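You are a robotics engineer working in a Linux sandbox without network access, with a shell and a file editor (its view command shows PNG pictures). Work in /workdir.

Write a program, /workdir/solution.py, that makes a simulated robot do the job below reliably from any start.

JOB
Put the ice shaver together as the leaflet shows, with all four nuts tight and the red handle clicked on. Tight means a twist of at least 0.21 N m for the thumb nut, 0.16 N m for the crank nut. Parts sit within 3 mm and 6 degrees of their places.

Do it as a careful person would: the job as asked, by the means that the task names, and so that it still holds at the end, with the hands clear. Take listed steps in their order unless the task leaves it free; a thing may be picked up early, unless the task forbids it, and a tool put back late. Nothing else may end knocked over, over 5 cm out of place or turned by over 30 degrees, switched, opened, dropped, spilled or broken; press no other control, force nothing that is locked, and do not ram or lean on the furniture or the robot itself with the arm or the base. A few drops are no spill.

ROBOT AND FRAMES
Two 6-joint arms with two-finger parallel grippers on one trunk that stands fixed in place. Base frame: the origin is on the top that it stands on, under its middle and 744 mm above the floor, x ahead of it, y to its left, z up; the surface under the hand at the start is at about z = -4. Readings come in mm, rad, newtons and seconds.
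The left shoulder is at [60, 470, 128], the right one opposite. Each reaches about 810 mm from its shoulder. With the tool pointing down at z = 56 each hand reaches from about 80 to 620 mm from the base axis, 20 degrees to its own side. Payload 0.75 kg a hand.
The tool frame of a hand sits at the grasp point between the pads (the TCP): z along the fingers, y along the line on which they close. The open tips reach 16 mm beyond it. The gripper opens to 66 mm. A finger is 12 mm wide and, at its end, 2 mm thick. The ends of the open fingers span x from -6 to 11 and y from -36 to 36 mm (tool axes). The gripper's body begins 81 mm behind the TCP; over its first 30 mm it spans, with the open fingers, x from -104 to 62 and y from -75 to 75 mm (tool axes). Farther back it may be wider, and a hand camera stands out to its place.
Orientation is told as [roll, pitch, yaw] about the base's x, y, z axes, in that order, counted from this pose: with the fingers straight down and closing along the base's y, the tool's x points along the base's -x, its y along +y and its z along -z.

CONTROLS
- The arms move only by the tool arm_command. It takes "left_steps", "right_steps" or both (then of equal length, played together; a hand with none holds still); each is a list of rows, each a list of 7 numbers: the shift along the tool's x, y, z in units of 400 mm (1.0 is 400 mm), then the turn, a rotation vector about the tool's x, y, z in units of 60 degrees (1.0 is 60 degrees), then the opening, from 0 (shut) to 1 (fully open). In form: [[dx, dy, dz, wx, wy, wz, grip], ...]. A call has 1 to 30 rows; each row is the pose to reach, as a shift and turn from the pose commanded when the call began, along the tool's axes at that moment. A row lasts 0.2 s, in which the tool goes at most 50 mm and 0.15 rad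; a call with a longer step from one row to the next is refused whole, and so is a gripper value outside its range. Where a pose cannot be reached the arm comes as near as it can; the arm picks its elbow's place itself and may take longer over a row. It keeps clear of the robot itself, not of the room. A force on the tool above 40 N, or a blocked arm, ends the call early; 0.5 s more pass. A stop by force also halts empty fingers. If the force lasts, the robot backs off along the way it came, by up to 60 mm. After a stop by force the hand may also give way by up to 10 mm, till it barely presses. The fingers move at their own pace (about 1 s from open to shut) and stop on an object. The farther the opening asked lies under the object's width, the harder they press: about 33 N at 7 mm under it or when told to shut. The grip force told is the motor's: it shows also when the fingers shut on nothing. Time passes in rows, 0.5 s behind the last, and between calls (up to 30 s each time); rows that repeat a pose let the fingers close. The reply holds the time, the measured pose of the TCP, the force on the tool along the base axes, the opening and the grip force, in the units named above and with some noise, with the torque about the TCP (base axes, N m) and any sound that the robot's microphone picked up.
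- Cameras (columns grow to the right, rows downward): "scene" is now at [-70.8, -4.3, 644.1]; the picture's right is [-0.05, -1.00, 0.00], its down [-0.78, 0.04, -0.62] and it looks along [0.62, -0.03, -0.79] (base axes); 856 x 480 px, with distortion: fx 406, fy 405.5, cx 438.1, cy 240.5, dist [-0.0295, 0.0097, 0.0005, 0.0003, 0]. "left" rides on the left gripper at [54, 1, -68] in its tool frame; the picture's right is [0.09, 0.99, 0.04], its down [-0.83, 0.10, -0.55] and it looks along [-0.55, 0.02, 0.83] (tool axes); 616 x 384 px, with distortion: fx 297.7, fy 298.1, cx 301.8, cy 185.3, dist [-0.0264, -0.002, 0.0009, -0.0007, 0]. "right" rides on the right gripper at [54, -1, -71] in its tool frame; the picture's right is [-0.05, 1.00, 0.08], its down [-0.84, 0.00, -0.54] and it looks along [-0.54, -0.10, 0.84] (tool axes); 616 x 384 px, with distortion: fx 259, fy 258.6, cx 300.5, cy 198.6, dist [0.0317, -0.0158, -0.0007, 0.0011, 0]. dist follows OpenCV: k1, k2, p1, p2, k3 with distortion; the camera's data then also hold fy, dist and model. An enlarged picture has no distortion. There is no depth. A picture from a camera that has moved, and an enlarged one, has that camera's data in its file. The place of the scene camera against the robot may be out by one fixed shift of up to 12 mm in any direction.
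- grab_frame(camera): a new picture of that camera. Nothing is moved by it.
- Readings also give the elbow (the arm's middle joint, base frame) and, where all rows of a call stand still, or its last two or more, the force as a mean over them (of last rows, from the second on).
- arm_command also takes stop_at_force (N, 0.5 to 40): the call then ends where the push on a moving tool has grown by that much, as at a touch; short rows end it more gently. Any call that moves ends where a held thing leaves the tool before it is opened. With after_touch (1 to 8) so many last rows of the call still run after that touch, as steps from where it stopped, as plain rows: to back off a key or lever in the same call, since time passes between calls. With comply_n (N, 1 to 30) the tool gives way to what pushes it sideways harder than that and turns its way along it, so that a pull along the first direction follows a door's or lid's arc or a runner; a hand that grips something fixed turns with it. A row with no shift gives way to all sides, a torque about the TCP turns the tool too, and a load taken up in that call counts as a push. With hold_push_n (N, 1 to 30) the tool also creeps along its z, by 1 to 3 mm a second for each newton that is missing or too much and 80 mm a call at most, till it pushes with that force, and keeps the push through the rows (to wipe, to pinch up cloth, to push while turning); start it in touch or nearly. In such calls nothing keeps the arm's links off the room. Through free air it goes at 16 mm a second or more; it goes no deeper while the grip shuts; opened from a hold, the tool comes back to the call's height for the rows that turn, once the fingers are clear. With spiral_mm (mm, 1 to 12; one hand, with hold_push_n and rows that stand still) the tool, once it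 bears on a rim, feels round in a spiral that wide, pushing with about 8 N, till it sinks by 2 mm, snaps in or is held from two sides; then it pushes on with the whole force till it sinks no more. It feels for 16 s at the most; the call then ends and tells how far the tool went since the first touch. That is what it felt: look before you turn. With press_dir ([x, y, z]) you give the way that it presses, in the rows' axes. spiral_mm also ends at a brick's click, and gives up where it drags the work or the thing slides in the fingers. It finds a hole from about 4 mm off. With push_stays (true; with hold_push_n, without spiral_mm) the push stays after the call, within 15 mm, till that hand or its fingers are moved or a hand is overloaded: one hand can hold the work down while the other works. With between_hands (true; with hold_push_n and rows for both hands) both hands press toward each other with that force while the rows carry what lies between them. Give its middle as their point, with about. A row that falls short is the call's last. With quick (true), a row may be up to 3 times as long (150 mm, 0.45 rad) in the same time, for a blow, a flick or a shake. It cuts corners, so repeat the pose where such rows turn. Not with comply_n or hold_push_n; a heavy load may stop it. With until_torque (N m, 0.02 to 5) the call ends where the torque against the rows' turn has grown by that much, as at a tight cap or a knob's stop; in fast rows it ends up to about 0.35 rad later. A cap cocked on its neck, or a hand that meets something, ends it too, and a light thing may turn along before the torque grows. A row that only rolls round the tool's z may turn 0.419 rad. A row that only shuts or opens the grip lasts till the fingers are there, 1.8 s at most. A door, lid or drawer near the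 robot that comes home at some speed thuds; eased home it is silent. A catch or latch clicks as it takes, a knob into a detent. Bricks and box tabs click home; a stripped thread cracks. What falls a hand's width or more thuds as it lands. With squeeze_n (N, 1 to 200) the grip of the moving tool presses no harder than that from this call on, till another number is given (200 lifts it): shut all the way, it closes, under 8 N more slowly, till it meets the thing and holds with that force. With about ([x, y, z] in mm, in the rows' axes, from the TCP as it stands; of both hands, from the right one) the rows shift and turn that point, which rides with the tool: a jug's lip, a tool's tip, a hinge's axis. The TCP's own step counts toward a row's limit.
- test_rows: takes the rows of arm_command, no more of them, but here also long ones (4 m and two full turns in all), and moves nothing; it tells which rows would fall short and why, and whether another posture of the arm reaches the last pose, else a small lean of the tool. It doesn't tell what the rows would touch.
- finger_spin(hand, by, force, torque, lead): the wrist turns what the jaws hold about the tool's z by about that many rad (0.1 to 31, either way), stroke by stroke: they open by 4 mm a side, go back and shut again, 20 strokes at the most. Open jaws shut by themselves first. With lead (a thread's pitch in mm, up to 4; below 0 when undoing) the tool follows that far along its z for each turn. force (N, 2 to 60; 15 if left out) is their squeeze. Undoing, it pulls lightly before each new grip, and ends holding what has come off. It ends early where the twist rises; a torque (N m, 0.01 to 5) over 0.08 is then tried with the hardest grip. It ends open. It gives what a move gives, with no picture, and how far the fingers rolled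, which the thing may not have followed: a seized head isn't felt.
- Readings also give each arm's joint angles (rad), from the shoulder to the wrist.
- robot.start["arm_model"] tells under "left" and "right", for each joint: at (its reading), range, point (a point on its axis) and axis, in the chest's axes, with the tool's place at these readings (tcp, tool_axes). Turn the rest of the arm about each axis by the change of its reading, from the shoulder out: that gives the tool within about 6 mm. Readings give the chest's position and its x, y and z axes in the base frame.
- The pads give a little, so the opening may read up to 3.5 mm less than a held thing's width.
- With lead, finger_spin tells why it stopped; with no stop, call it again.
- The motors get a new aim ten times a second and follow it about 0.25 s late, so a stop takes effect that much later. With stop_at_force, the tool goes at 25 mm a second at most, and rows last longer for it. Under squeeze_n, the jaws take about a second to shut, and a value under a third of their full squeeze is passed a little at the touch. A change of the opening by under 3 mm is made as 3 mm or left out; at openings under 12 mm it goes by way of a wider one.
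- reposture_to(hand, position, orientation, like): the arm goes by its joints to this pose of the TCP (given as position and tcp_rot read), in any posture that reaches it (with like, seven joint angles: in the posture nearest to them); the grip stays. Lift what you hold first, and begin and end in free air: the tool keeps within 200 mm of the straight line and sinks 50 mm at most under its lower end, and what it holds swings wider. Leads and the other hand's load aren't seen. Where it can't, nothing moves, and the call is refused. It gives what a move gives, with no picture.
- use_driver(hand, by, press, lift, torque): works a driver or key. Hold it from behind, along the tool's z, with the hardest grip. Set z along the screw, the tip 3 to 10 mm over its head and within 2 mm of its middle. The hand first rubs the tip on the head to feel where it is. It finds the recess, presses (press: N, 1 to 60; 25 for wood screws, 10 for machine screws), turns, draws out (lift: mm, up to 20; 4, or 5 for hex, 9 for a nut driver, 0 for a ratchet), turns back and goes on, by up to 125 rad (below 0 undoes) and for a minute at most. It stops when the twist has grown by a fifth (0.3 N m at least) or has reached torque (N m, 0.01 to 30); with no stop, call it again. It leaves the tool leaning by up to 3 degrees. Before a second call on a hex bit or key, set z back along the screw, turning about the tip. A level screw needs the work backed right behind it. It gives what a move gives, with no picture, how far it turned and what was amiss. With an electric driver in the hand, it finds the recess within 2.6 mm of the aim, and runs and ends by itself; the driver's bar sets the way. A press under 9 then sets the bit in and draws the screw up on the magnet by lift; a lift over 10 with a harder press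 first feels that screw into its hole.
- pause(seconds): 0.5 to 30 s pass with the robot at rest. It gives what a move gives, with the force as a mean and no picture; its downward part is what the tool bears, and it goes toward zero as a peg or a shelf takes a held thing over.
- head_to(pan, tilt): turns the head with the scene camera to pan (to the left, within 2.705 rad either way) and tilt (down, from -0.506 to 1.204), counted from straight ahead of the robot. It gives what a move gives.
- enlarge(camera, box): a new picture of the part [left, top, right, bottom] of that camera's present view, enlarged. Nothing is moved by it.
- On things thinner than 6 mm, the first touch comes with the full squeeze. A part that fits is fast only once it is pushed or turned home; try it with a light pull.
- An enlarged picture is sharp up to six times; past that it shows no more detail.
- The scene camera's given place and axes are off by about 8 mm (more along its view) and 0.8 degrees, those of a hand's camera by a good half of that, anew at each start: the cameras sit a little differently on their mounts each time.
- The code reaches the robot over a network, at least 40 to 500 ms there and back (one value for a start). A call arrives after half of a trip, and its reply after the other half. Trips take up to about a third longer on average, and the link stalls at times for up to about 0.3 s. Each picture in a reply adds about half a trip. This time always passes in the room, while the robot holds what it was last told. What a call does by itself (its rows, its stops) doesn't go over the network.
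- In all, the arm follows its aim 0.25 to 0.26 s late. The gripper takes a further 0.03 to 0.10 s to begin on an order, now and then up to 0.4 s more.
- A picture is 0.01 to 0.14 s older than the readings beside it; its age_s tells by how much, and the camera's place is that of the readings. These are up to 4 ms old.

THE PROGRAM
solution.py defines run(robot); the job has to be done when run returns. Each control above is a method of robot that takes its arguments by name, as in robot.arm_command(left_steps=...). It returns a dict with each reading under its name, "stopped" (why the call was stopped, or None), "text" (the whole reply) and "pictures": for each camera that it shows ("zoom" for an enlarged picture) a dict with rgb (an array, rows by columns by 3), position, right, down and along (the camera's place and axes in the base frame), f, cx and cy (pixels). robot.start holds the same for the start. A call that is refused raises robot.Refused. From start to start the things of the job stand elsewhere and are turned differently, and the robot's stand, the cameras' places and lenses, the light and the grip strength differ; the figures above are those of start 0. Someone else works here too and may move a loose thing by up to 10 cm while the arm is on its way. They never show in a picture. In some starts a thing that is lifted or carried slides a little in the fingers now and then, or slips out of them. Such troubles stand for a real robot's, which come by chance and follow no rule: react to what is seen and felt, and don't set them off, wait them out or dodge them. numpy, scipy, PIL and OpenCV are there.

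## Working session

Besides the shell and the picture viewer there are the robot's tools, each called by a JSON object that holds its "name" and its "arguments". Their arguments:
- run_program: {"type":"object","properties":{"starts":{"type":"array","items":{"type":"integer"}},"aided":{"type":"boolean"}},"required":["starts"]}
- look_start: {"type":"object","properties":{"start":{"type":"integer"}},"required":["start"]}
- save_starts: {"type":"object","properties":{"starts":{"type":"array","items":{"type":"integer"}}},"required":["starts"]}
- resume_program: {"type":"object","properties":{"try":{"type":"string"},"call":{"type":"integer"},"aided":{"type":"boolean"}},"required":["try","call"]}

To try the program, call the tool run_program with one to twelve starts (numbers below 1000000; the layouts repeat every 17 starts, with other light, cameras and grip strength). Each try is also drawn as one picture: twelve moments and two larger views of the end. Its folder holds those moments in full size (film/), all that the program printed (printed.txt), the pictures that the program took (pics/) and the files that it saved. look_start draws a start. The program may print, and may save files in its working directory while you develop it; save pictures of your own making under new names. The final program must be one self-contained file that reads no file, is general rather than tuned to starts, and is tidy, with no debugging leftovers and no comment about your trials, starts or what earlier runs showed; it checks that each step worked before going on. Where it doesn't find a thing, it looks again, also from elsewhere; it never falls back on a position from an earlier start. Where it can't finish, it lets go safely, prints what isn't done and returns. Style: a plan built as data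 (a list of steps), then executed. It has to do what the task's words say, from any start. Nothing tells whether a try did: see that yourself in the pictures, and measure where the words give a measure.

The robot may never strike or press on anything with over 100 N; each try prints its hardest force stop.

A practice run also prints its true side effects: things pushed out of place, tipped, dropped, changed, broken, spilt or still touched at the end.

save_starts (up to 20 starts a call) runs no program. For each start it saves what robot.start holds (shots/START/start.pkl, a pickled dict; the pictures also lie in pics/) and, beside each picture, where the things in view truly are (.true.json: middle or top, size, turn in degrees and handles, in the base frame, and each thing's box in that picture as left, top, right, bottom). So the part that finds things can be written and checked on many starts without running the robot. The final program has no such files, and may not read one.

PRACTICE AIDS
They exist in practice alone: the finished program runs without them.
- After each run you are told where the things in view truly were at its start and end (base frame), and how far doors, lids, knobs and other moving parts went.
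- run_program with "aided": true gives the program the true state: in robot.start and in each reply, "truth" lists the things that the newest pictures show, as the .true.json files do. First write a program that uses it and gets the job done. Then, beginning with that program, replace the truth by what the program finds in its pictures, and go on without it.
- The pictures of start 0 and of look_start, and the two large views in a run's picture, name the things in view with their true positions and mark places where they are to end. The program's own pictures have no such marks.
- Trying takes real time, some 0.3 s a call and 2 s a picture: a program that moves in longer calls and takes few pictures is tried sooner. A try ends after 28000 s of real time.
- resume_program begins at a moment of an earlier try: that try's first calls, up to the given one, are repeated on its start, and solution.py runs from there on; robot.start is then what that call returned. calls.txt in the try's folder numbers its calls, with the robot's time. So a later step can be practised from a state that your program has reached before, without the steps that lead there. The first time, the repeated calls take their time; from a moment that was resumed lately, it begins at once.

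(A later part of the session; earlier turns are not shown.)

```bash
cd /workdir; sed -n 346,700p src/70_fitter*
```

```text
        views = self.pictures(hand, part.middle)
        seen = self.adjust(views, part, part, spread, [span(3, 1.5), span(3, 1.5), span(10, 1.0), 0, 0, 0])
        miss, lean = part.p - self.seat(place)[:3, 3], lean_of(part.world())
        note(False, "inspect", part.kind, seen, miss, lean * 57.3)
        sway = 2 if place.support in LEANING else 1
        if (seen.max() < self.SEEN or norm(miss[:2]) > 2.8 * sway or lean > 0.06 + 0.03 * sway
                or miss[2] > place.rest * part.size + place.play + 0.5):
            note(True, "inspect", part.kind, seen, miss, lean * 57.3)
            del self.mounted[place]
            part.attach(None)
            raise Trouble(f"the {part.kind} does not sit right")
        if part.kind not in LEANING:
            part.T = upright(part.T[:3, 3] + part.T[:3, 2] * (1, 1, 0) * part.shape.ball[0][2], yaw_of(part.T))
        return miss[2]

    def look_in_place(self, place):
        """Counts a part that went missing as fitted, if it is seen in its place."""
        self.make_way(self.right)
        part = Part(place.kind, raised(self.seat(place), place.rest), self.bench.size)
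        views = self.pictures(self.right, part.middle)[1:]
        sights = [(view, [part], [part, *hiders]) for view, _, hiders in self.sights(views)]
        part.T = likeliest(sights, part.T, [span(3, 1.5), span(3, 1.5), span(5, 1.0), 0, 0, 0])[0] @ part.T
        fit(sights, [part.sliding(1, 1.5)])
        note(True, "in place?", place.kind, self.seen(views, part), part.looks_right(views))
        if self.seen(views, part).max() > self.bench.PLAIN and part.looks_right(views):
            part.attach(self.bench.base)
            self.bench.parts.append(part)
            self.mounted[place] = part

    def mount(self, place):
        """Takes a part and puts it in its place."""
        empty = not any(hand.held for hand in self.hands)
        if place not in self.mounted and empty and self.grasp and self.bench.missing(place.kind):
            self.look_in_place(place)
        if place not in self.mounted:
            if empty:
                self.fetch(place)
            self.snaps = sum(hand.snaps for hand in self.hands)
            self.insert(place)
            hand = self.grasp.hand
            if place.finish:
                place.finish(self, hand, place)
            self.mounted[place] = hand.held
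            self.release(hand, self.bench.base)
        self.inspect(self.grasp.hand, place, self.mounted[place])

    # pressing

    def press_home(self, place, top, gap):
        """Presses on the top of a push-fit part with both fingertips, gap apart, until it is home."""
        hand, part = self.right, self.mounted[place]
        way = part.p - hand.linkage.shoulder
        points = gripper_points(gap * part.size)

        def goal(height):
            T = tool_pose(self.seat(place)[:3, 3] + UP * (top * part.size + height), yaw, tilt)
            return T @ pose(FINGERTIP - corner)

        self.make_way(hand)
        for tilt, aside in product(np.radians([0, 10, 20, 30, 40]), (0, 0.5, -0.5)):
            yaw, corner = np.arctan2(way[1], way[0]) + aside, FINGERTIP + (5 * (tilt > 0), 0, 0)
            high = hand.joints_for(goal(35))
            if hand.linkage.allows(high) and high[2] > 0.5 and self.clearance(hand, points, goal(2), [part]) > 1:
                break
        else:
            raise Trouble(f"the {part.kind} is out of reach")
        hand.grip(gap * part.size + 8)
        self.travel(hand, self.within_reach(hand, goal(30)))
        height = self.inspect(hand, place, part)
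        hand.line_to(goal(height + 5), 7)
        hand.trim(goal(0), corner, 0.8)
        hand.grip(gap * part.size)
        hand.dip(goal(height), corner)
        drift = np.zeros(3)
        for force in range(3, 61, 3):
            target = goal(hand.above(goal(0), corner) - 1.5)
            hand.press(pose(-drift) @ target, corner, force)
            drift += (carry(hand.T, corner) - carry(target, corner)) * (0.5, 0.5, 0)
            height = hand.above(goal(0), corner)
            note(False, "press", force, carry(hand.T, corner) - carry(goal(0), corner), hand.force)
            if height < -5 or hand.force[2] > (24 if height < 1 else 32):
                break
        hand.ease()
        self.lift(hand, 25)
        if self.inspect(hand, place, part) > 1.5:
            raise Trouble(f"the {part.kind} does not go home")

    # screwing

    def on_thread(self, part):
        return "nut" in part.kind and any(other.gap([part.p + UP]) < 0 for other in self.bench.shaver())

    def can_hold(self, hand, part, T):
        q = hand.joints_for(raised(T, 10))
        room = self.clearance(hand, gripper_points(opening_for(part, 4)), T, [part])
        return hand.linkage.allows(q) and hand.linkage.allows(hand.joints_for(T)) and q[2] > 0.5 and room > 1

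    def stroke_for(self, hand, part, at):
        """The most upright long stroke with which this hand can turn a nut."""
        way = at - hand.linkage.shoulder
        yaws = np.arctan2(way[1], way[0]) + span(2.6, 0.1)
        for least, tilt in product((18, 8), np.radians(np.arange(0, 43, 6))):
            runs, count = label([self.can_hold(hand, part, holding_pose(part, at, yaw, tilt)) for yaw in yaws])
            run = max((yaws[runs == k + 1] for k in range(count)), key=len, default=[])
            if len(run) > least and hand.linkage.allows(hand.joints_for(raised(holding_pose(part, at, run.mean(), tilt), 35))):
                return Stroke(tilt, run[-1], run[0])
        raise Trouble(f"the {part.kind} cannot be turned")

    def twist(self, hand, axis, start, angle, drop=0.0, push=0.0):
        """Turns the tool from the pose start clockwise about an upright axis."""
        count = int(abs(angle) / (0.25 if lean_of(start) > np.pi - 0.07 else 0.12)) + 1
        poses = [twisted(start, axis, angle * share, drop * share) for share in np.arange(1, count + 1) / count]
        hand.follow([hand.bearing(hand.joints_for(T), FINGERTIP, push) for T in [start] * 2 * (push > 0) + poses], quick=True)
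        return poses[-1]

    def start_thread(self, hand, place):
        """Gives the held nut a first part of a turn."""
        axis = self.seat(place)[:3, 3]
        for angle in (2.0, 1.5, 1.0, 0.5):
            if all(self.can_hold(hand, hand.held, twisted(hand.T, axis, share * angle)) for share in (0.3, 0.6, 1)):
                self.twist(hand, axis, hand.T, angle, self.LEAD * angle + 1)
                return

    def tighten(self, hand, axis, T, angle, torque, push):
        """Turns a nut by up to angle with a firm grip, feeling after each small step. Tells the most twist it felt."""
        readings, felt = [], [0.0]
        for _ in range(4):
            T, angle = self.twist(hand, axis, T, 0.04), angle - 0.04
            readings.append(hand.twisting())
        idle = np.mean(readings)
        hand.grip(0)
        while angle > 0 and felt[-1] < torque and len(felt) < 60:
            if self.pinch:
                self.lean_on_crank()
            step = np.clip((torque + idle - readings[-1]) / 3, 0.03, 0.1)
            T, angle = self.twist(hand, axis, T, step, 0, push), angle - step
            readings.append(hand.twisting())
            felt.append(np.median(readings[-3:]) - idle)
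            note(False, "felt", angle, readings[-1] - idle, idle, *((self.pinch.force, hand.reply["left_wrist_force"][2]) if self.pinch else ()))
        return max(felt)

    def screw(self, place, torque, push=0.0, overrun=0.0):
        """Runs a nut down to its seat in quick strokes, bearing on it by push, then tightens it by feel.

        Where the thread may turn along, the quick strokes go on by the angle overrun. Where the fingers slip
        before the torque is reached, four fifths of it, felt in two strokes, will do.
        """
        hand, part = self.right, self.mounted[place]
        self.make_way(hand)
        stroke = self.stroke_for(hand, part, self.seat(place)[:3, 3])
        whole, expected, firm = stroke.first - stroke.last, np.inf, 0
        note(False, "stroke", np.degrees(stroke))

        def grip_at(yaw):
            return holding_pose(part, np.r_[self.seat(place)[:2, 3], part.p[2]], yaw, stroke.tilt)

        hand.grip(opening_for(part, 4))
        self.travel(hand, self.within_reach(hand, raised(grip_at(stroke.first - whole / 2), 32)))
        self.inspect(hand, place, part)
        hand.line_to(grip_at(stroke.first - whole / 2), 7)
        for _ in range(int(80 / whole) + 3):
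            hand.ease()
            hand.grip(opening_for(part, 4))
            angle = wrap(stroke.first - facing(hand.T) - 2.8) + 2.8
            self.twist(hand, self.seat(place)[:3, 3], grip_at(stroke.first - angle), -angle)
            height = self.inspect(hand, place, part)
            if height > max(expected, 0) + 2.5:
                break
            axis, start = self.seat(place)[:3, 3], grip_at(stroke.first)
            hand.trim(start, FINGERTIP, 1.2)
            free = max(height - 0.5, 0) / self.LEAD
            angle = min(whole, free + overrun)
            if angle > min(1.2, 0.9 * whole) and not firm:
                hand.grip(0, 200 if push else 8)
                self.twist(hand, axis, start, angle, self.LEAD * angle, push)
                part.T = raised(part.T, -self.LEAD * min(angle, free))
                overrun -= max(angle - free, 0)
            else:
                felt = self.tighten(hand, axis, start, whole, torque, 0.7 * push)
                firm += felt > 0.8 * torque
                if felt >= torque or firm == 2:
                    self.back_off(hand, part)
                    if self.inspect(hand, place, part) < 2.5:
                        return
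                    break
            expected = min(expected, height) - 0.6 * self.LEAD * angle
        raise Trouble(f"the {part.kind} does not come tight")

    # the crank

    def find_crank(self, hand):
        """Finds which way the crank points, since it turns freely with the shaft."""
        crank = self.bench.fitted("crank")
        views, start, tries = self.pictures(hand, crank.p), crank.T, []
        for angle in span(np.pi, 0.035):
            crank.T = twisted(start, start[:3, 3], angle)
            tries.append((self.seen(views, crank, 3.0).sum(), crank.T))
        crank.T = max(tries, key=lambda item: item[0])[1]
        ranges = [0, 0, 0, 0, span(0.06, 0.02), span(0.06, 0.02)]
        seen = self.adjust(views, crank, crank, [0.5, 0.5, 0.1, 0.01, 0.02, 0.03], ranges)
        note(False, "crank", seen, yaw_of(crank.world()) * 57.3, lean_of(crank.world()) * 57.3, tr(hand.robot, "k arm"))
        if seen.max() < self.SEEN:
            raise Trouble("the crank is not seen")
        return crank

    def pinch_handle(self):
        """Takes the handle and the crank under it between the level fingers of the left hand."""
        hand, handle, crank = self.left, self.bench.fitted("handle"), self.bench.fitted("crank")
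        points, way = gripper_points(OPEN), handle.p - hand.linkage.shoulder

        def goal(back):
            T = tool_pose(crank.to_world((*PIN, 28)), yaw, np.pi / 2)
            return pose(carry(T, FINGERTIP), T[:3, :3] @ turn(UP * roll)) @ pose((-2, 0, -4 - back))

        self.park(self.right)
        for roll, aside in product((np.pi / 2, -np.pi / 2), (-0.6, -0.75, -0.9, -0.45, -0.3, 0.45, 0.6)):
            yaw = np.arctan2(way[1], way[0]) + aside
            if all(hand.linkage.allows(hand.joints_for(goal(back)))
                   and self.clearance(hand, points, goal(back), [crank, handle]) > 10 for back in (0, 70)):
                break
        else:
            raise Trouble("the handle is out of reach")
        hand.grip(OPEN)
        self.watcher = None
        self.travel(hand, goal(70))
        self.localise(hand)
        handle.attach(crank)
        self.find_crank(hand)
        hand.line_to(goal(32), 6)
        self.find_crank(hand)
        self.pinch = Pinch(hand.q, 0.0)
        hand.line_to(goal(0), 6)
        for _ in range(2):
            miss = hand.p - goal(0)[:3, 3]
            note(False, "at handle", miss)
            if norm(miss) > 2:
                hand.line_to(pose(-0.3 * miss) @ goal(0), 3)
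        hand.grip(0)
        note(False, "pinched", hand.width / handle.size, hand.reply["left_grip_force"])
        self.pinch, self.watcher = Pinch(hand.q, 0.0), hand
        if abs(hand.width - 50.5 * handle.size) > 4:
            raise Trouble("the fingers missed the handle")

    def click_handle(self):
        """Squeezes the handle onto the crank, which is too loosely borne to be pressed on."""
        self.pinch_handle()
        if sum(hand.snaps for hand in self.hands) == self.snaps:
            raise Trouble("the handle does not click")

    def lean_on_crank(self):
        """Leans a little harder on the handle, toward the foot of the shaft, so that the crank binds on the shaft."""
        self.pinch = Pinch(self.pinch.q, min(self.pinch.force + 0.7, 26))
        way = unit(self.bench.fitted("pusher").p + UP * 8 - self.left.p)
        self.left.push(self.pinch.q, way * self.pinch.force)

    def let_go_of_crank(self):
        hand = self.left
        hand.ease()
        hand.grip(OPEN)
        hand.line_to(hand.T @ pose((0, 0, -60)), 8)
        self.pinch = None

    def screw_crank_nut(self, place, torque, crank_place):
        """Tightens the nut on the loose shaft with the handle held, and leaves the crank pointing the right way."""
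        if not self.pinch:
            self.pinch_handle()
        self.screw(place, torque, 14, 6 * np.pi)
        self.left.ease()
        crank = self.find_crank(self.right)
        astray = wrap(yaw_of(crank.world()) - yaw_of(self.seat(crank_place)))
        if 0.03 < abs(astray) < 0.5:
            self.left.line_to(twisted(self.left.T, crank.p, astray), 3)
        self.let_go_of_crank()

    # setbacks and the end

    def put_aside(self, hand):
        """Stands the held part on a bare place of the table."""
        part = hand.held
        for spot, aside in product(list(islice(self.spots(), 4)), (0, 0.5, -0.5)):
            way = spot - hand.linkage.shoulder
            yaw = np.arctan2(way[1], way[0]) + aside
            T = carrying_pose(part, upright(spot), yaw)
            if np.isfinite(self.stance(hand, part, T, 35)):
                return self.set_down(hand, upright(spot), yaw)
        raise Trouble(f"there is no room for the {part.kind}")

    def clear_hands(self):
        """Takes both hands away from the work; what is held firmly and not yet fitted is kept."""
        for hand in self.hands:
            if hand.held and (not self.holds(hand, hand.held) or self.on_thread(hand.held)):
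                self.bench.parts.remove(hand.held)
                hand.held = None
            hand.ease()
            if not hand.held and hand.opening == 0:
                hand.grip(hand.width + 9)
        if self.pinch:
            self.let_go_of_crank()
        for hand in sorted(self.hands, key=lambda hand: hand is not self.watcher):
            self.park(hand)

    def recover(self, afresh):
        """Frees the hands and finds everything again; afresh, a held part is also put down to be taken anew."""
        self.clear_hands()
        if self.bench.base:
            self.bench.review(self.left.bodies + self.right.bodies)
        for hand in self.hands:
            if hand.held and hand.held.fallen:
                self.set_down(hand, self.grasp.goal, self.grasp.put_yaw)
            elif hand.held and afresh:
                self.put_aside(hand)
                self.park(hand)

    def stand_back(self):
        """Clears the hands and makes sure that the shaver still stands as it was built."""
        self.clear_hands()
        view = self.bench.head.close(self.bench.base.p + UP * 130, (230, 130))
        for kind in ("head", "crank", "crank nut", "handle"):
            part = self.bench.fitted(kind)
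            fit(self.sights([view], [part]), [Loose(part, [1.5, 1.5, 0.5, 0.02, 0.02, 0.05])], (7, 4, 2))
            note(True, "end", kind, self.seen([view], part), lean_of(part.world()) * 57.3)
            if self.seen([view], part)[0] < 0.25:
                raise Trouble(f"the {kind} is not seen in its place")
```

```bash
cd /workdir; cat exp/harness.py exp/drop.py exp/r.py dev/build.sh; cat dev/fall.py dev/fc.py
```

```text
import resource, pickle, time, os, traceback
np.set_printoptions(legacy='1.25', precision=2, suppress=True, linewidth=220)
DEG = np.array([1, 1, 1, 57.3, 57.3, 57.3])
CALLS = [0]
def note(loud, *a): print('*' if loud else ' ', f'[{CALLS[0]}]', *[round(float(x), 2) if isinstance(x, float) else x for x in a], file=open('notes.txt', 'a'))
def shown(views, traces, loose):
    ims = []
    for v in views:
        im = v.rgb.clip(0, 255).astype(np.uint8); k = 500 / im.shape[0]; im = cv2.resize(im, None, fx=k, fy=k)
        for (w, b), t in traces.items():
            if w is v:
                for u, m in zip(t.u, t.match):
                    cv2.circle(im, tuple(np.rint(((u + .5) * k - .5) * 8).astype(int).tolist()), 7, (0, 255, 0) if m > .3 else (255, 0, 255), -1, cv2.LINE_AA, 3)
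        ims.append(im)
    cv2.imwrite(f'o{CALLS[0]:04d}.jpg', np.hstack(ims)[..., ::-1], [cv2.IMWRITE_JPEG_QUALITY, 75])
    big = [l for l in loose if np.abs(step_between(l.mean, l.frame.T) * DEG).max() > 2]
    if big: note(True, '  fit', ' '.join(f"{getattr(l.frame, 'side', getattr(l.frame, 'kind', 'pinch'))}{(step_between(l.mean, l.frame.T) * DEG).round(1)}" for l in big))
class Proxy:
    def __init__(s, robot): s.robot = robot; s.start = robot.start; s.Refused = robot.Refused; s.truth = None
    def __getattr__(s, name):
        def call(**k):
            CALLS[0] += 1
            r = getattr(s.robot, name)(**k)
            if r.get('truth'): s.truth = r['truth']; print(CALLS[0], [(t['name'][-9:], *t['centre'][:2], t['yaw'], t['tilt'], t['foot_top_z']) for t in s.truth], file=open('truth.txt', 'a'))
            text = r.get('text', '')
            lines = [l for l in text.split('\n') if l and not l.startswith(('left_', 'right_', 'chest', 'head', 't:')) and 'joints allow' not in l and 'stops so far' not in l]
            if name in ('grab_frame', 'enlarge'): lines = [l for l in lines if 'sound' in l or 'heard' in l]
            if lines: note(True, '!!', name, lines)
            return r
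        return call
def keep(job, name):
    for v in job.bench.first_views:
        if not hasattr(v, 'jpg'): v.jpg = cv2.imencode('.jpg', v.rgb.astype(np.uint8))[1].tobytes()
    class P(pickle.Pickler):
        def persistent_id(s, o):
            if isinstance(o, Proxy): return ('robot', '')
            if isinstance(o, type) and globals().get(o.__name__) is o: return ('class', o.__name__)
            if isinstance(o, Shape):
                for k, v in SHAPES.items():
                    if v is o: return ('shape', k)
            if isinstance(o, Looks): return ('looks', [k for k, v in LOOKS.items() if v is o][0])
            if isinstance(o, Place): return ('place', (o.kind, o.at))
            if isinstance(o, np.ndarray) and o.size > 100000: return ('none', '')
    P(open(f'state{CALLS[0]}.pkl', 'wb')).dump(job); note(False, '=== STATE', name, 't', max(h.reply['t'] for h in job.hands), 'cpu', round(time.process_time()), 'MB', resource.getrusage(0).ru_maxrss // 1000)
def restore(robot, path):
    class U(pickle.Unpickler):
        def persistent_load(s, p): return {'robot': lambda: robot, 'none': lambda: None, 'class': lambda: globals()[p[1]], 'shape': lambda: SHAPES[p[1]], 'looks': lambda: LOOKS[p[1]],
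            'place': lambda: [t.arguments[0] for t in PLAN if t.arguments and t.arguments[0][:2] == p[1]][0]}[p[0]]()
    CALLS[0] = int(path.split('state')[-1][:-4])
    F = U(open(path, 'rb')).load()
    for v in getattr(F.bench, 'first_views', []):
        if v.smooth is None: v.rgb = cv2.imdecode(np.frombuffer(v.jpg, np.uint8), 1); v.smooth = cv2.GaussianBlur(v.rgb.astype(np.float32), (0, 0), 0.8); v.blur = 0
    return F

_send = Hand.send
def send(s, aims, **o):
    q0, a0 = s.q, s.aim
    try: _send(s, aims, **o)
    finally: print(CALLS[0], s.side, len(aims), 'tip', carry(s.T, FINGERTIP).round(1), 'q', s.q, 'lag', ((s.aim - s.q) * 1000).round(0), 'F', s.force, s.torque, s.width, 't', s.reply['t'], traceback.extract_stack()[-2].name, file=open('moves.txt', 'a'))
Hand.send = send
def tr(robot,*names): return [(t['name'][-6:], *t['centre'][:2], t['yaw'], t['tilt'], t['foot_top_z']) for t in robot.truth or [] if any(n in t['name'] for n in names)]
def rel(hand):
    if not hand.robot.truth: return ''
    hand.view(); t={x['name']:x for x in hand.robot.truth}
    g=lambda n,k: t[n][k] if n in t else np.nan
    return ((g('crank nut','yaw')-g('spiked pusher','yaw')+180)%360-180, g('spiked pusher','yaw'), g('crank arm','yaw'), [g(n,'tilt') for n in ('spiked pusher','crank arm','ice chamber')])
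_run = run
def run(robot):
    try: _run(Proxy(robot))
    except Exception: note(True, 'CRASH', traceback.format_exc()[-600:])
def resume(robot, path, first, last=None, recover=False, fix=None):
    robot = Proxy(robot); F = restore(robot, '/workdir/runs/' + path)
    names = [s.name for s in PLAN]; at = lambda w: next(i for i, n in enumerate(names) if w in n)
    try:
        if fix: fix(F)
        if recover: F.recover(False)
        for step in PLAN[at(first):at(last) + 1 if last else None]:
            if not attempt(F, step): break
    except Exception: note(True, 'CRASH', traceback.format_exc()[-600:])
    return F
TRIALS = {0: 'thumb nut:130,leg:90,crank:0', 1: 'leg:90,head:130,deck:0', 2: 'bush:130,chamber:90,pusher:0', 3: 'handle:90,crank nut:90,leg:0',
          4: 'pusher:90,thumb nut:130,cup:0', 5: 'cup:90,disc:130,chamber:0', 6: 'thumb nut:90,handle:90,disc:0', 7: 'chamber:90,bush:90,handle:0',
          8: 'head:90,leg:90,crank:0', 9: 'disc:130,pusher:90,bush:0', 10: 'crank nut:130,cup:90,head:0', 11: 'leg:0,thumb nut:130,pusher:0'}
def take(F, part, tilts):
    hand = F.left if part.p[1] > F.bench.base.p[1] else F.right
    for care, tilt in product(CARES, np.radians(tilts)):
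        c = F.taking(hand, part, part.p, YAWS, tilt, 1, care)
        if np.isfinite(c).any():
            F.pick(part, Grasp(hand, tilt, 1, YAWS[c.argmin()], 0, care)); return hand, tilt
    raise Trouble('no test grasp')
def drop(F, kind, lean):
    for h in F.hands:
        if h.held: h.grip(OPEN); F.bench.parts.remove(h.held); h.held = None; return
    part = F.standing(kind)[0]; at = part.p
    hand, tilt = take(F, part, (-30, -20, -10, 0) if lean else (0, 10, 20))
    if lean:
        way = at - hand.linkage.shoulder; t = min(np.radians(lean) + tilt, 1.75); goals = []
        for h, aside, back in product((50, 65, 80, 95, 110, 130, 160), span(1.2, 0.3), (0, 40, 80)):
            T = tool_pose(at + UP * h + (0, -back * np.sign(hand.linkage.shoulder[1]), 0), np.arctan2(way[1], way[0]) + aside, t)
            pts = np.vstack([gripper_points(OPEN), carry(part.T, part.shape.corners * part.size)])
            if hand.reaches(T) and hand.reaches(raised(T, 40)) and hand.reaches(F.within_reach(hand, raised(T, 270 - T[2, 3]))) and F.clearance(hand, pts, T) > 10 and F.bench.height_over(carry(T, pts)) > 10: F.travel(hand, T); break
        else: F.lift(hand, 100); h = -1
        note(True, 'DROP', kind, h, lean_of(part.world()) * 57.3)
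    else: F.lift(hand, 90)
    hand.grip(OPEN); F.bench.parts.remove(part); hand.held = None
def check(F, kind):
    for h in F.hands:
        if h.held: return
    n = len([p for p in F.bench.loose(kind) if not p.fallen])
    if n < LOOKS[kind].count:
        others = [p for p in F.bench.loose(kind) if not p.fallen]; _loose = Bench.loose
        Bench.loose = lambda B, k=None: [p for p in _loose(B, k) if not (k and p in others)]
        try: F.standing(kind)
        finally: Bench.loose = _loose
def run(robot):
    global TRIES
    TRIES = 3
    robot = Proxy(robot); F = Fitter(robot)
    try:
        attempt(F, PLAN[0])
        for trial in TRIALS[int(os.getcwd().split('start')[-1])].split(','):
            kind, lean = trial.split(':')
            attempt(F, Step('drop ' + trial, drop, (kind, int(lean))))
            attempt(F, Step('review', Fitter.recover, (False,)))
            note(True, 'FELL', trial, tr(robot, kind.replace('head', 'r head')))
            ok = attempt(F, Step('stand ' + trial, check, (kind,)))
            note(True, 'STOOD', trial, ok, tr(robot, kind.replace('head', 'r head')))
    except Exception: note(True, 'CRASH', traceback.format_exc()[-600:])
def probe(self, hand, axis, T, angle, torque, push):
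    def log(tag):
        r = rel(hand); note(False, 'probe', tag, round(np.degrees(facing(hand.T))), hand.twisting(), r[0], r[1])
    idle = []
    for s in range(4):
        T = self.twist(hand, axis, T, 0.04); idle.append(hand.twisting())
    hand.grip(0); angle -= 0.16; n = 0
    while n < 2:
        if angle < 0.8: return False
        T = self.twist(hand, axis, T, 0.1); angle -= 0.1
        n = n + 1 if hand.twisting() - np.mean(idle) > 0.1 else 0
    note(False, 'probe idle', np.mean(idle))
    for rep in range(2):
        T = self.twist(hand, axis, T, -0.5); log('back')
        for k in range(16):
            T = self.twist(hand, axis, T, 0.045); log('do')
    raise RuntimeError('end')
def run(robot):
    F = resume(robot, '049_start14/state561.pkl', 'grating disc', 'pusher into')
    try:
        attempt(F, Step('nut', Fitter.mount, (CRANK_NUT,)))
        hand, pusher = F.left, F.bench.fitted('pusher')
        F.park(F.right); hand.grip(40); F.watcher = None
        way = pusher.p - hand.linkage.shoulder; yaw = np.arctan2(way[1], way[0])
        goal = lambda back: tool_pose(pusher.to_world((0, 0, 72)), yaw + 0.5, 1.4) @ pose((0, 0, 8 - back))
        F.travel(hand, goal(50)); F.localise(hand); hand.line_to(goal(22), 6); F.localise(hand); hand.line_to(goal(0), 6); hand.grip(0)
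        note(False, 'probe pinch', hand.width); F.watcher = hand
        keep(F, 'shaft')
        Fitter.tighten = probe
        F.screw(CRANK_NUT, 0.3, 0, 0.7)
    except Exception: note(True, 'CRASH', traceback.format_exc()[-400:])
#!/bin/bash
# build.sh [extra files]: solution.py from src plus development additions
cd /workdir; cat src/*.py "$@" > solution.py; python3 -c "compile(open('/workdir/solution.py').read(),'s','exec')"
exec(open('/workdir/dev/load.py').read())
import json,re,sys
def pic(p):
    d=json.load(open(p[:-3]+'json')); d['rgb']=cv2.imread(p)[...,::-1].copy(); return d
def groups(run):
    P=sorted(glob.glob(f'/workdir/runs/{run}/pics/*.png'),key=lambda p:int(os.path.basename(p).split('_')[0]))
    G=[P[i-9:i+1] for i in range(9,len(P)) if 'scene' in P[i] and all('zoom' in p for p in P[i-9:i])]
    calls=[int(m) for m in re.findall(r'\[(\d+)\] shaver',open(f'/workdir/runs/{run}/notes.txt').read())]
    assert len(G)==len(calls)+1,(len(G),len(calls)); return dict(zip([0]+[c+1 for c in calls],G))
# start, review call, kind, true x, y, lean
CASES=[(0,230,'leg',324,330,87),(1,92,'leg',321,309,90),(2,95,'bush',298,-256,180),(2,208,'bush',110,184,90),(2,253,'bush',154,98,90),(2,317,'chamber',389,-350,90),(2,392,'pusher',369,-582,102),(2,438,'pusher',129,-77,102),
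(3,93,'handle',290,-480,80),(3,138,'handle',120,-180,80),(3,218,'crank nut',269,210,90),(3,262,'crank nut',160,104,180),(3,292,'leg',400,400,90),(4,92,'pusher',338,-432,102),(4,194,'thumb nut',295,435,5),(4,242,'cup',102,180,180),
(6,95,'thumb nut',465,219,90),(6,265,'handle',339,-460,80),(7,113,'chamber',288,63,90),(7,238,'bush',423,-146,90),(7,394,'handle',285,-460,80),(8,94,'head',418,-215,21),(8,301,'leg',335,224,90),(9,168,'pusher',387,-394,97),
(10,134,'crank nut',225,-364,170),(11,89,'leg',409,341,103),(11,190,'thumb nut',270,136,180),(11,234,'thumb nut',119,181,90),(0,95,'thumb nut',267,147,180),(0,304,'crank',309,-248,0)]
def case(c):
    k,call,kind,x,y,lean=c; run=f'053_start{k}'; G=groups(run); call=min(G,key=lambda n:abs(n-call))
    S=sorted(int(p.split('state')[-1][:-4]) for p in glob.glob(f'/workdir/runs/{run}/state*.pkl'))
    F=restore(None,f'/workdir/runs/{run}/state{max(s for s in S if s<call)}.pkl'); B=F.bench
    for h in F.hands: h.held=None; h.moved_to(h.linkage.forward(h.joints_for(pose(h.linkage.shoulder*(1,.95,1)+(240,0,140),DOWN))))
    t=json.load(open(f'/workdir/shots/{k}/pics/000_scene.true.json'))['things'][0]['centre']
    at=np.r_[np.array([x,y])-t[:2]+B.base.p[:2],B.table+20]
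    B.parts=[p for p in B.parts if not p.fallen]
    if not B.missing(kind): B.parts.remove(min(B.loose(kind),key=lambda p:norm(p.p-at)))
    return F,[View(pic(p),B.head) for p in G[call][:9]],at
if __name__=='__main__' and sys.argv[0].endswith('fall.py'):
    ims=[]
    for n,c in enumerate(CASES):
        F,vs,at=case(c); v=best_view(vs,at); u=v.project(at)
        im=cv2.resize(cv2.getRectSubPix(v.rgb,(200,200),tuple(u)),(300,300),interpolation=cv2.INTER_CUBIC); cv2.putText(im,f'{n} {c[2]} {c[5]}',(3,15),0,.5,(255,255,0)); ims.append(im)
    cv2.imwrite('/workdir/dev/a.jpg',np.vstack([np.hstack(ims[i:i+6]) for i in range(0,30,6)])[...,::-1],[1,92])
exec(open('/workdir/dev/fall.py').read())
for n in map(int,sys.argv[1:]):
    c=CASES[n]; F,vs,at=case(c); B=F.bench; k=c[2]; H=B.parts+F.left.bodies+F.right.bodies; rows=[]
    for lean in (0,*(WAISTS[k].rests if k in WAISTS else ())):
        for s,p in B.search(k,vs,B.AREA,B.size,H,lean)[:8]:
            v=best_view(vs,p.middle); piv=Frame(pose(p.middle)); p.attach(piv)
            fit([(v,[p],[p,*H])],[Loose(piv,[3,3,2,.15,.15,.1])],(4,3,2,1.2)); p.attach(None)
            s2=likeness(v,p,H); N=len(v.edges(p,[p,*H],3.)[0]); N0=len(v.edges(p,[p],3.)[0])
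            rows.append(((s2-.25)*N,f"{'*' if norm((p.middle-at)[:2])<45 else ''}{lean}>{lean_of(p.T)*57.3:.0f} {s:.2f}/{s2:.2f} n{N}/{N0} f{likeness(best_view(B.first_views,p.middle),p,H):.2f}{' C'*(not p.looks_right(vs))}{' O'*any(p.overlaps(o) for o in B.parts)}"))
    rows.sort(reverse=True); print(n,k,c[5],'|',' | '.join([r[1] for r in rows if r[1][0]=='*'][:2]+[r[1] for r in rows if r[1][0]!='*'][:2]),flush=True)
```

```bash
cd /workdir; python3 - <<'E'
import json
for k in range(17):
    t=json.load(open(f'shots/{k}/pics/000_scene.true.json'))['things']
    if k==0: print([x['name'] for x in t]); print(t[-1])
    print(k,[(x['name'][:12],x['centre'],x.get('size'),x['yaw']) for x in t if any(w in x['name'] for w in ('leaf','tray','cloth','towel'))])
E
cat dev/load.py dev/sub.py; cat dev/dryfall.py; sed -n 1,60p dev/dry.py
```

```text
['shaver base', 'steel ice cup', 'shaver leg', 'shaver leg', 'shaver leg', 'shaver deck', 'grating disc', 'ice chamber', 'spiked pusher', 'chamber head', 'brass bush', 'crank arm', 'thumb nut', 'thumb nut', 'thumb nut', 'crank nut']
{'name': 'crank nut', 'centre': [264.0, 319.0, 11.0], 'size': [27.0, 27.0, 15.0], 'yaw': -90.0, 'tilt': 0, 'foot_top_z': [4.0, 18.0], 'box': [231, 312, 250, 330]}
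0 []
1 []
2 []
3 []
4 []
5 []
6 []
7 []
8 []
9 []
10 []
11 []
12 []
13 []
14 []
15 []
16 []
import glob,os
exec(''.join(open(p).read() for p in sorted(glob.glob('/workdir/src/*.py')))+open('/workdir/exp/harness.py').read())
def note(loud,*a): print(*a)
def sub(p,*pairs):
    import glob
    p=glob.glob('/workdir/src/'+p+'*')[0] if '/' not in p else p
    s=open(p).read()
    for a,b in pairs:
        assert a in s,a; s=s.replace(a,b)
    open(p,'w').write(s)
def cut(p,a,b,new):
    import glob
    p=glob.glob('/workdir/src/'+p+'*')[0] if '/' not in p else p
    s=open(p).read(); i=s.index(a); j=s.index(b,i+1) if b else len(s)
    open(p,'w').write(s[:i]+new+s[j:])
exec(open('/workdir/dev/dry.py').read())
ORDER=['cup','leg','deck','thumb nut','disc','chamber','pusher','head','bush','crank','crank nut','handle']
_sd=Fitter.set_down
def sd(F,h,goal,yaw):
    p=h.held; l0=p.fallen; _sd(F,h,goal,yaw)
    if l0:
        lean=lean_of(goal)*57.3; rest=0 if lean<75 else min(p.hold.rests,key=lambda r:abs(r-lean))
        q=Part(p.kind,pose(goal[:3,3],turn(UP*np.arctan2(goal[1,2],goal[0,2]))@turn((0,np.radians(rest),0))),p.size); q.T[2,3]=F.bench.ground(q,False); F.bench.parts.append(q)
        F.out[-1]+=f'>{lean:.0f}'+'!'*CARES.index(F.grasp.care)
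Fitter.set_down=sd
rng=np.random.default_rng(int(sys.argv[1]))
for kind,w in WAISTS.items():
  for rest in w.rests:
    i=rng.integers(17); F=world(i,3); B=F.bench; F.out=[]; F.step='x'; F.kinds=[kind]
    for h in F.hands: F.park(h)
    p=B.loose(kind)[0]
    B.parts=[q for q in B.parts if q is not p and (q.kind=='base' or ORDER.index(q.kind)>ORDER.index(kind))]
    while True:
        q=Part(kind,pose(R=turn(UP*rng.uniform(0,6.3))@turn((0,np.radians(rest),0))),B.size); q.T[:2,3]=p.p[:2]+rng.normal(0,35,2)-q.middle[:2]; q.T[2,3]=B.ground(q,B.on_tray(q.middle))
        if min(o.gap(q.to_world(q.shape.points())) for o in B.parts+B.trays)>0: break
    B.parts.append(q); t=time.time(); at=q.middle.round()
    try: F.standing(kind)
    except Trouble as e: F.out.append(f"<<{e} {LOG[-1]} {[f.name for f in traceback.extract_tb(e.__traceback__)][2:]}>>")
    print(i,kind,rest,at,*F.out,F.stat['room'][0],F.stat.get('lim'),round(time.time()-t),flush=True)
exec(open('/workdir/dev/tools.py').read())
import json,traceback
DEG=np.ones(6); LOG=[]
def note(loud,*a): LOG.append(a)
shown=keep=tr=rel=lambda *a: None
class R: Refused=KeyError
def world(i,seed=0,jitter=0):
    rng=np.random.default_rng(seed*100+i)
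    R.start=pickle.load(open(f'shots/{i}/start.pkl','rb')); F=Fitter(R); B=F.bench
    T=json.load(open(f'shots/{i}/pics/000_scene.true.json'))['things']; s=B.size=T[0]['size'][2]/117.3; B.table=T[0]['foot_top_z'][0]
    B.parts=[Part(*true_pose(t,s),s) for t in T if t['name'] in NAMES]; B.base=B.parts[0]
    g=lambda k:[p for p in B.parts if p.kind==k]
    nut=min(g('thumb nut')+g('crank nut'),key=lambda p:p.p[1]); c=g('crank')[0]
    B.parts.append(Part('handle',upright(nut.p+c.T[:3,0]*60*s+(8,0,0)),s))
    shift=np.r_[rng.uniform(-1,1,2)*jitter,0]
    for p in B.parts: p.T[:3,3]+=shift
    for name,side,k in (('left tray',1,'leg'),('right tray',-1,'crank')):
        P=np.array([p.p for p in B.parts if side*(p.p[1]-B.base.p[1])>0]); m=(P.min(0)+P.max(0))/2; B.trays.append(Body(SHAPES[name],upright((*m[:2],B.table)),s))
    if i<12:
        w=pickle.load(open(f'runs/008_start{i}/log.pkl','rb'))['wide']
    else: w=R.start['pictures']['scene']
    B.head.T=pose(shift)@camera_pose(w); v=View(w,B.head); B.head.wide=lambda: v
    fit([(v,B.parts,B.parts)],[Loose(B.head,[10]*3+[.02]*3)],(8,5,3,2,1.2)); LOG.clear(); B.find_trays([]); F.trays=[(l[1].round(2),l[2][:2].round()) for l in LOG]
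    for h in F.hands:
        if seed: h.errors[:6]=rng.uniform(-.06,.06,6)*(1,.3,.3,1,1,1); h.errors[18:21]=rng.normal(0,6,3)
        h.T=h.predict(h.q,h.errors); h.F=F
    F.stat=dict(calls=0,elbow=0,room=(99,'')); return F
def send(h,aims,**o):
    F=h.F; F.stat['calls']+=1
    for q in aims:
        if h.side=='right': F.stat['elbow']=max(F.stat['elbow'],round(-h.linkage.upper*np.sin(q[1])*np.sin(q[0])))
    F.stat['lim']=min(F.stat.get('lim',9),round(min(min(*(q-Linkage.LOW),*(Linkage.HIGH-q)) for q in aims),2))
    if CHECK and len(aims)>1:
        for q in aims[::-2]:
            c=F.clearance(h,gripper_points(h.width),h.predict(q,h.errors),[p for p in F.bench.parts if F.kinds and p.kind in F.kinds and norm(p.middle-h.predict(q,h.errors)[:3,3])<75])
            F.stat['room']=min(F.stat['room'],(round(c,1),F.step[:22]+' '+h.side+' '+'/'.join(f.name for f in traceback.extract_stack()[-6:-3])))
    h.aim=aims[-1]; h.moved_to(h.linkage.forward(h.aim))
    for f,s in zip(h.fingers,(1,-1)): f.T=pose((0,s*h.width/2,0))
CHECK=True
Hand.send=send; Hand.follow=send
def grip(h,o,squeeze=0):
    h.opening=min(o,OPEN); h.width=h.opening or (50.5 if h.F.pinch and h is h.F.left else HOLDS[h.F.kinds[0]].width)*h.F.bench.size; h.snaps+=1
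Hand.grip=grip; Hand.trim=lambda *a: None; Hand.dip=lambda h,g,p: h.send([h.joints_for(g)]); Hand.press=lambda h,g,p,f: setattr(h,'force',UP*40)
Fitter.localise=lambda *a: True; Fitter.look_at=Fitter.look_in_hand=Fitter.find_camera=lambda *a,**k: None; Fitter.holds=lambda *a: True
Bench.survey=Bench.rescale=Bench.review=lambda *a: None; Bench.is_bare=lambda *a: True; Fitter.tighten=lambda *a: True
Fitter.find_crank=lambda F,h: F.bench.fitted('crank')
def inspect(F,h,place,part):
    if part.kind=='bush' and 'press' in F.step: part.T=inverse(F.bench.base.T)@F.seat(place)
    return part.p[2]-F.seat(place)[2,3]
Fitter.inspect=inspect
_pick=Fitter.pick
def pick(F,part,g): F.out.append(f"{part.kind[:2] if ' ' not in part.kind else part.kind[0]+'n'}:{g.hand.side[0].upper()}{g.tilt*57.3:.0f}"); _pick(F,part,g)
Fitter.pick=pick
def dry(F):
    F.out=[]
    for st in PLAN[:-1]:
        F.step=st.name; F.kinds=[st.arguments[0].kind] if st.arguments else []
        if 'click' in st.name or 'en the crank' in st.name: F.kinds+=['handle','crank']
        LOG.clear()
        try: st.action(F,*st.arguments)
```

```bash
cd /workdir; timeout 300 python3 dev/fall.py; ls runs | tail -30 | tr '\n' ' '; df -h /workdir | tail -1
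```

```text
047_start0 047_start15 047_start4 047_start7 048_start7 049_start0 049_start11 049_start13 049_start14 049_start15 049_start3 049_start4 049_start7 049_start8 050_start14 051_start14 052_start11 052_start18 053_start0 053_start1 053_start10 053_start11 053_start2 053_start3 053_start4 053_start5 053_start6 053_start7 053_start8 053_start9 /dev/vda        252G  8.1G   74G  10% /
```

View /workdir/start0/pics/000_scene.png

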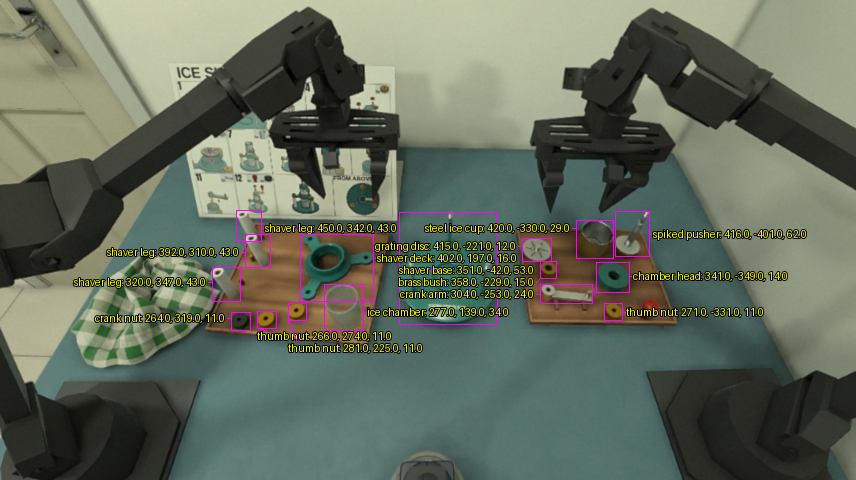

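View /workdir/dev/a.jpg

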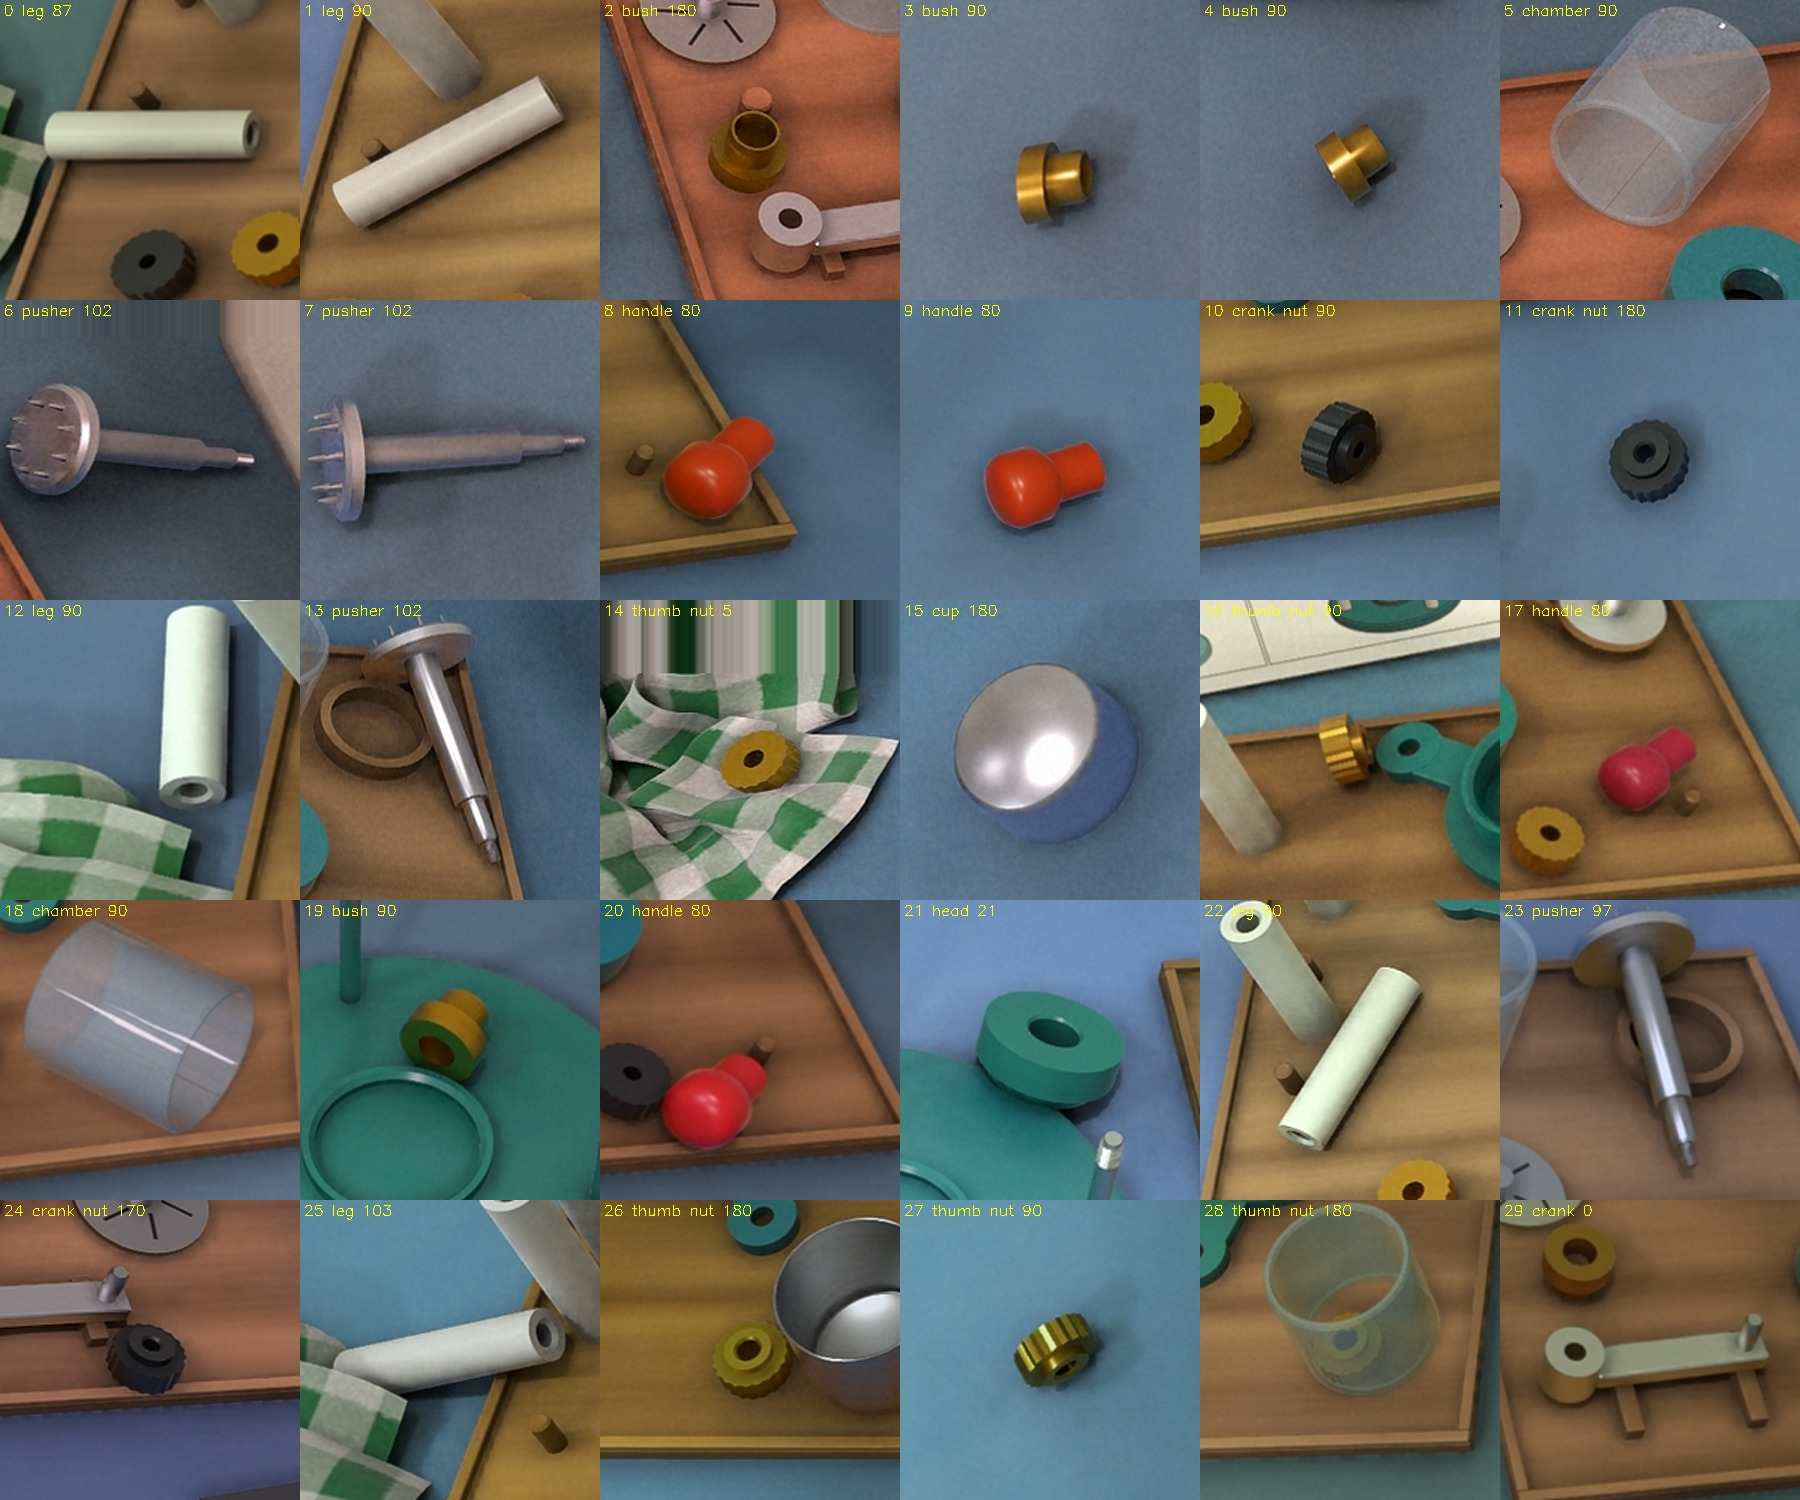

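```bash
cd /workdir; cat dev/sv.py dev/fp.py; cat runs/053_start0/pics/010_zoom.json | head -c 700
```

```text
exec(open('/workdir/dev/tools.py').read())
import json,resource
DEG=1
def note(l,*a):
    if l or a[0]=="found" and a[2]<.53: print(*a)
class Fake:
    def __init__(s,D): s.D=D; s.start=D['start']; s.i=0
    def head_to(s,**k): pass
    def grab_frame(s,camera): return {'pictures':{'scene':s.D['wide']}}
    def enlarge(s,camera,box): s.i+=1; return {'pictures':{'zoom':s.D['tiles'][(s.i-1)%len(s.D['tiles'])]}}
for a in sys.argv[1:]:
    i=int(a); t=time.time()
    B=Bench(Fake(pickle.load(open(f'runs/008_start{i}/log.pkl','rb')))); B.survey()
    print(i,len(B.parts),round(B.size,3),round(time.time()-t),resource.getrusage(0).ru_maxrss//1000)
    for k in LOOKS:
        if B.missing(k):
            vs=B.tiles()
            for s,p in B.search(k,vs,B.AREA,B.size,B.parts)[:5]: print('missing',k,round(s,2),p.p,[o.kind for o in B.parts if p.overlaps(o)], best_view(vs,p.middle).colour(p.to_world(circle(12)*p.looks.patch[0]+UP*p.looks.patch[1])))
import sys; args=sys.argv[1:]; sys.argv=sys.argv[:1]
exec(open('/workdir/dev/sv.py').read())
def note(*a): pass
for a in args:
    i=int(a)
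    B=Bench(Fake(pickle.load(open(f'runs/008_start{i}/log.pkl','rb')))); B.survey(); vs=B.tiles(); print(i,len(B.parts))
    for k in WAISTS:
        if not B.loose(k): continue
        p=B.loose(k)[0]; B.parts.remove(p); t=time.time(); out=[]
        for lean in (0,*WAISTS[k].rests):
            f=[(s,q) for s,q in B.search(k,vs,B.AREA,B.size,B.parts,lean) if not any(q.overlaps(o) for o in B.parts)]
            here=[round(float(s),2) for s,q in f if norm(q.middle-p.middle)<60][:1]; far=[(round(float(s),2),*q.middle[:2].round().tolist()) for s,q in f if norm(q.middle-p.middle)>=60][:1]
            out.append(f'{lean}: {here} {far}')
        print(' ',k,*out,round(time.time()-t),flush=True); B.parts.append(p)cat: runs/053_start0/pics/010_zoom.json: No such file or directory
```

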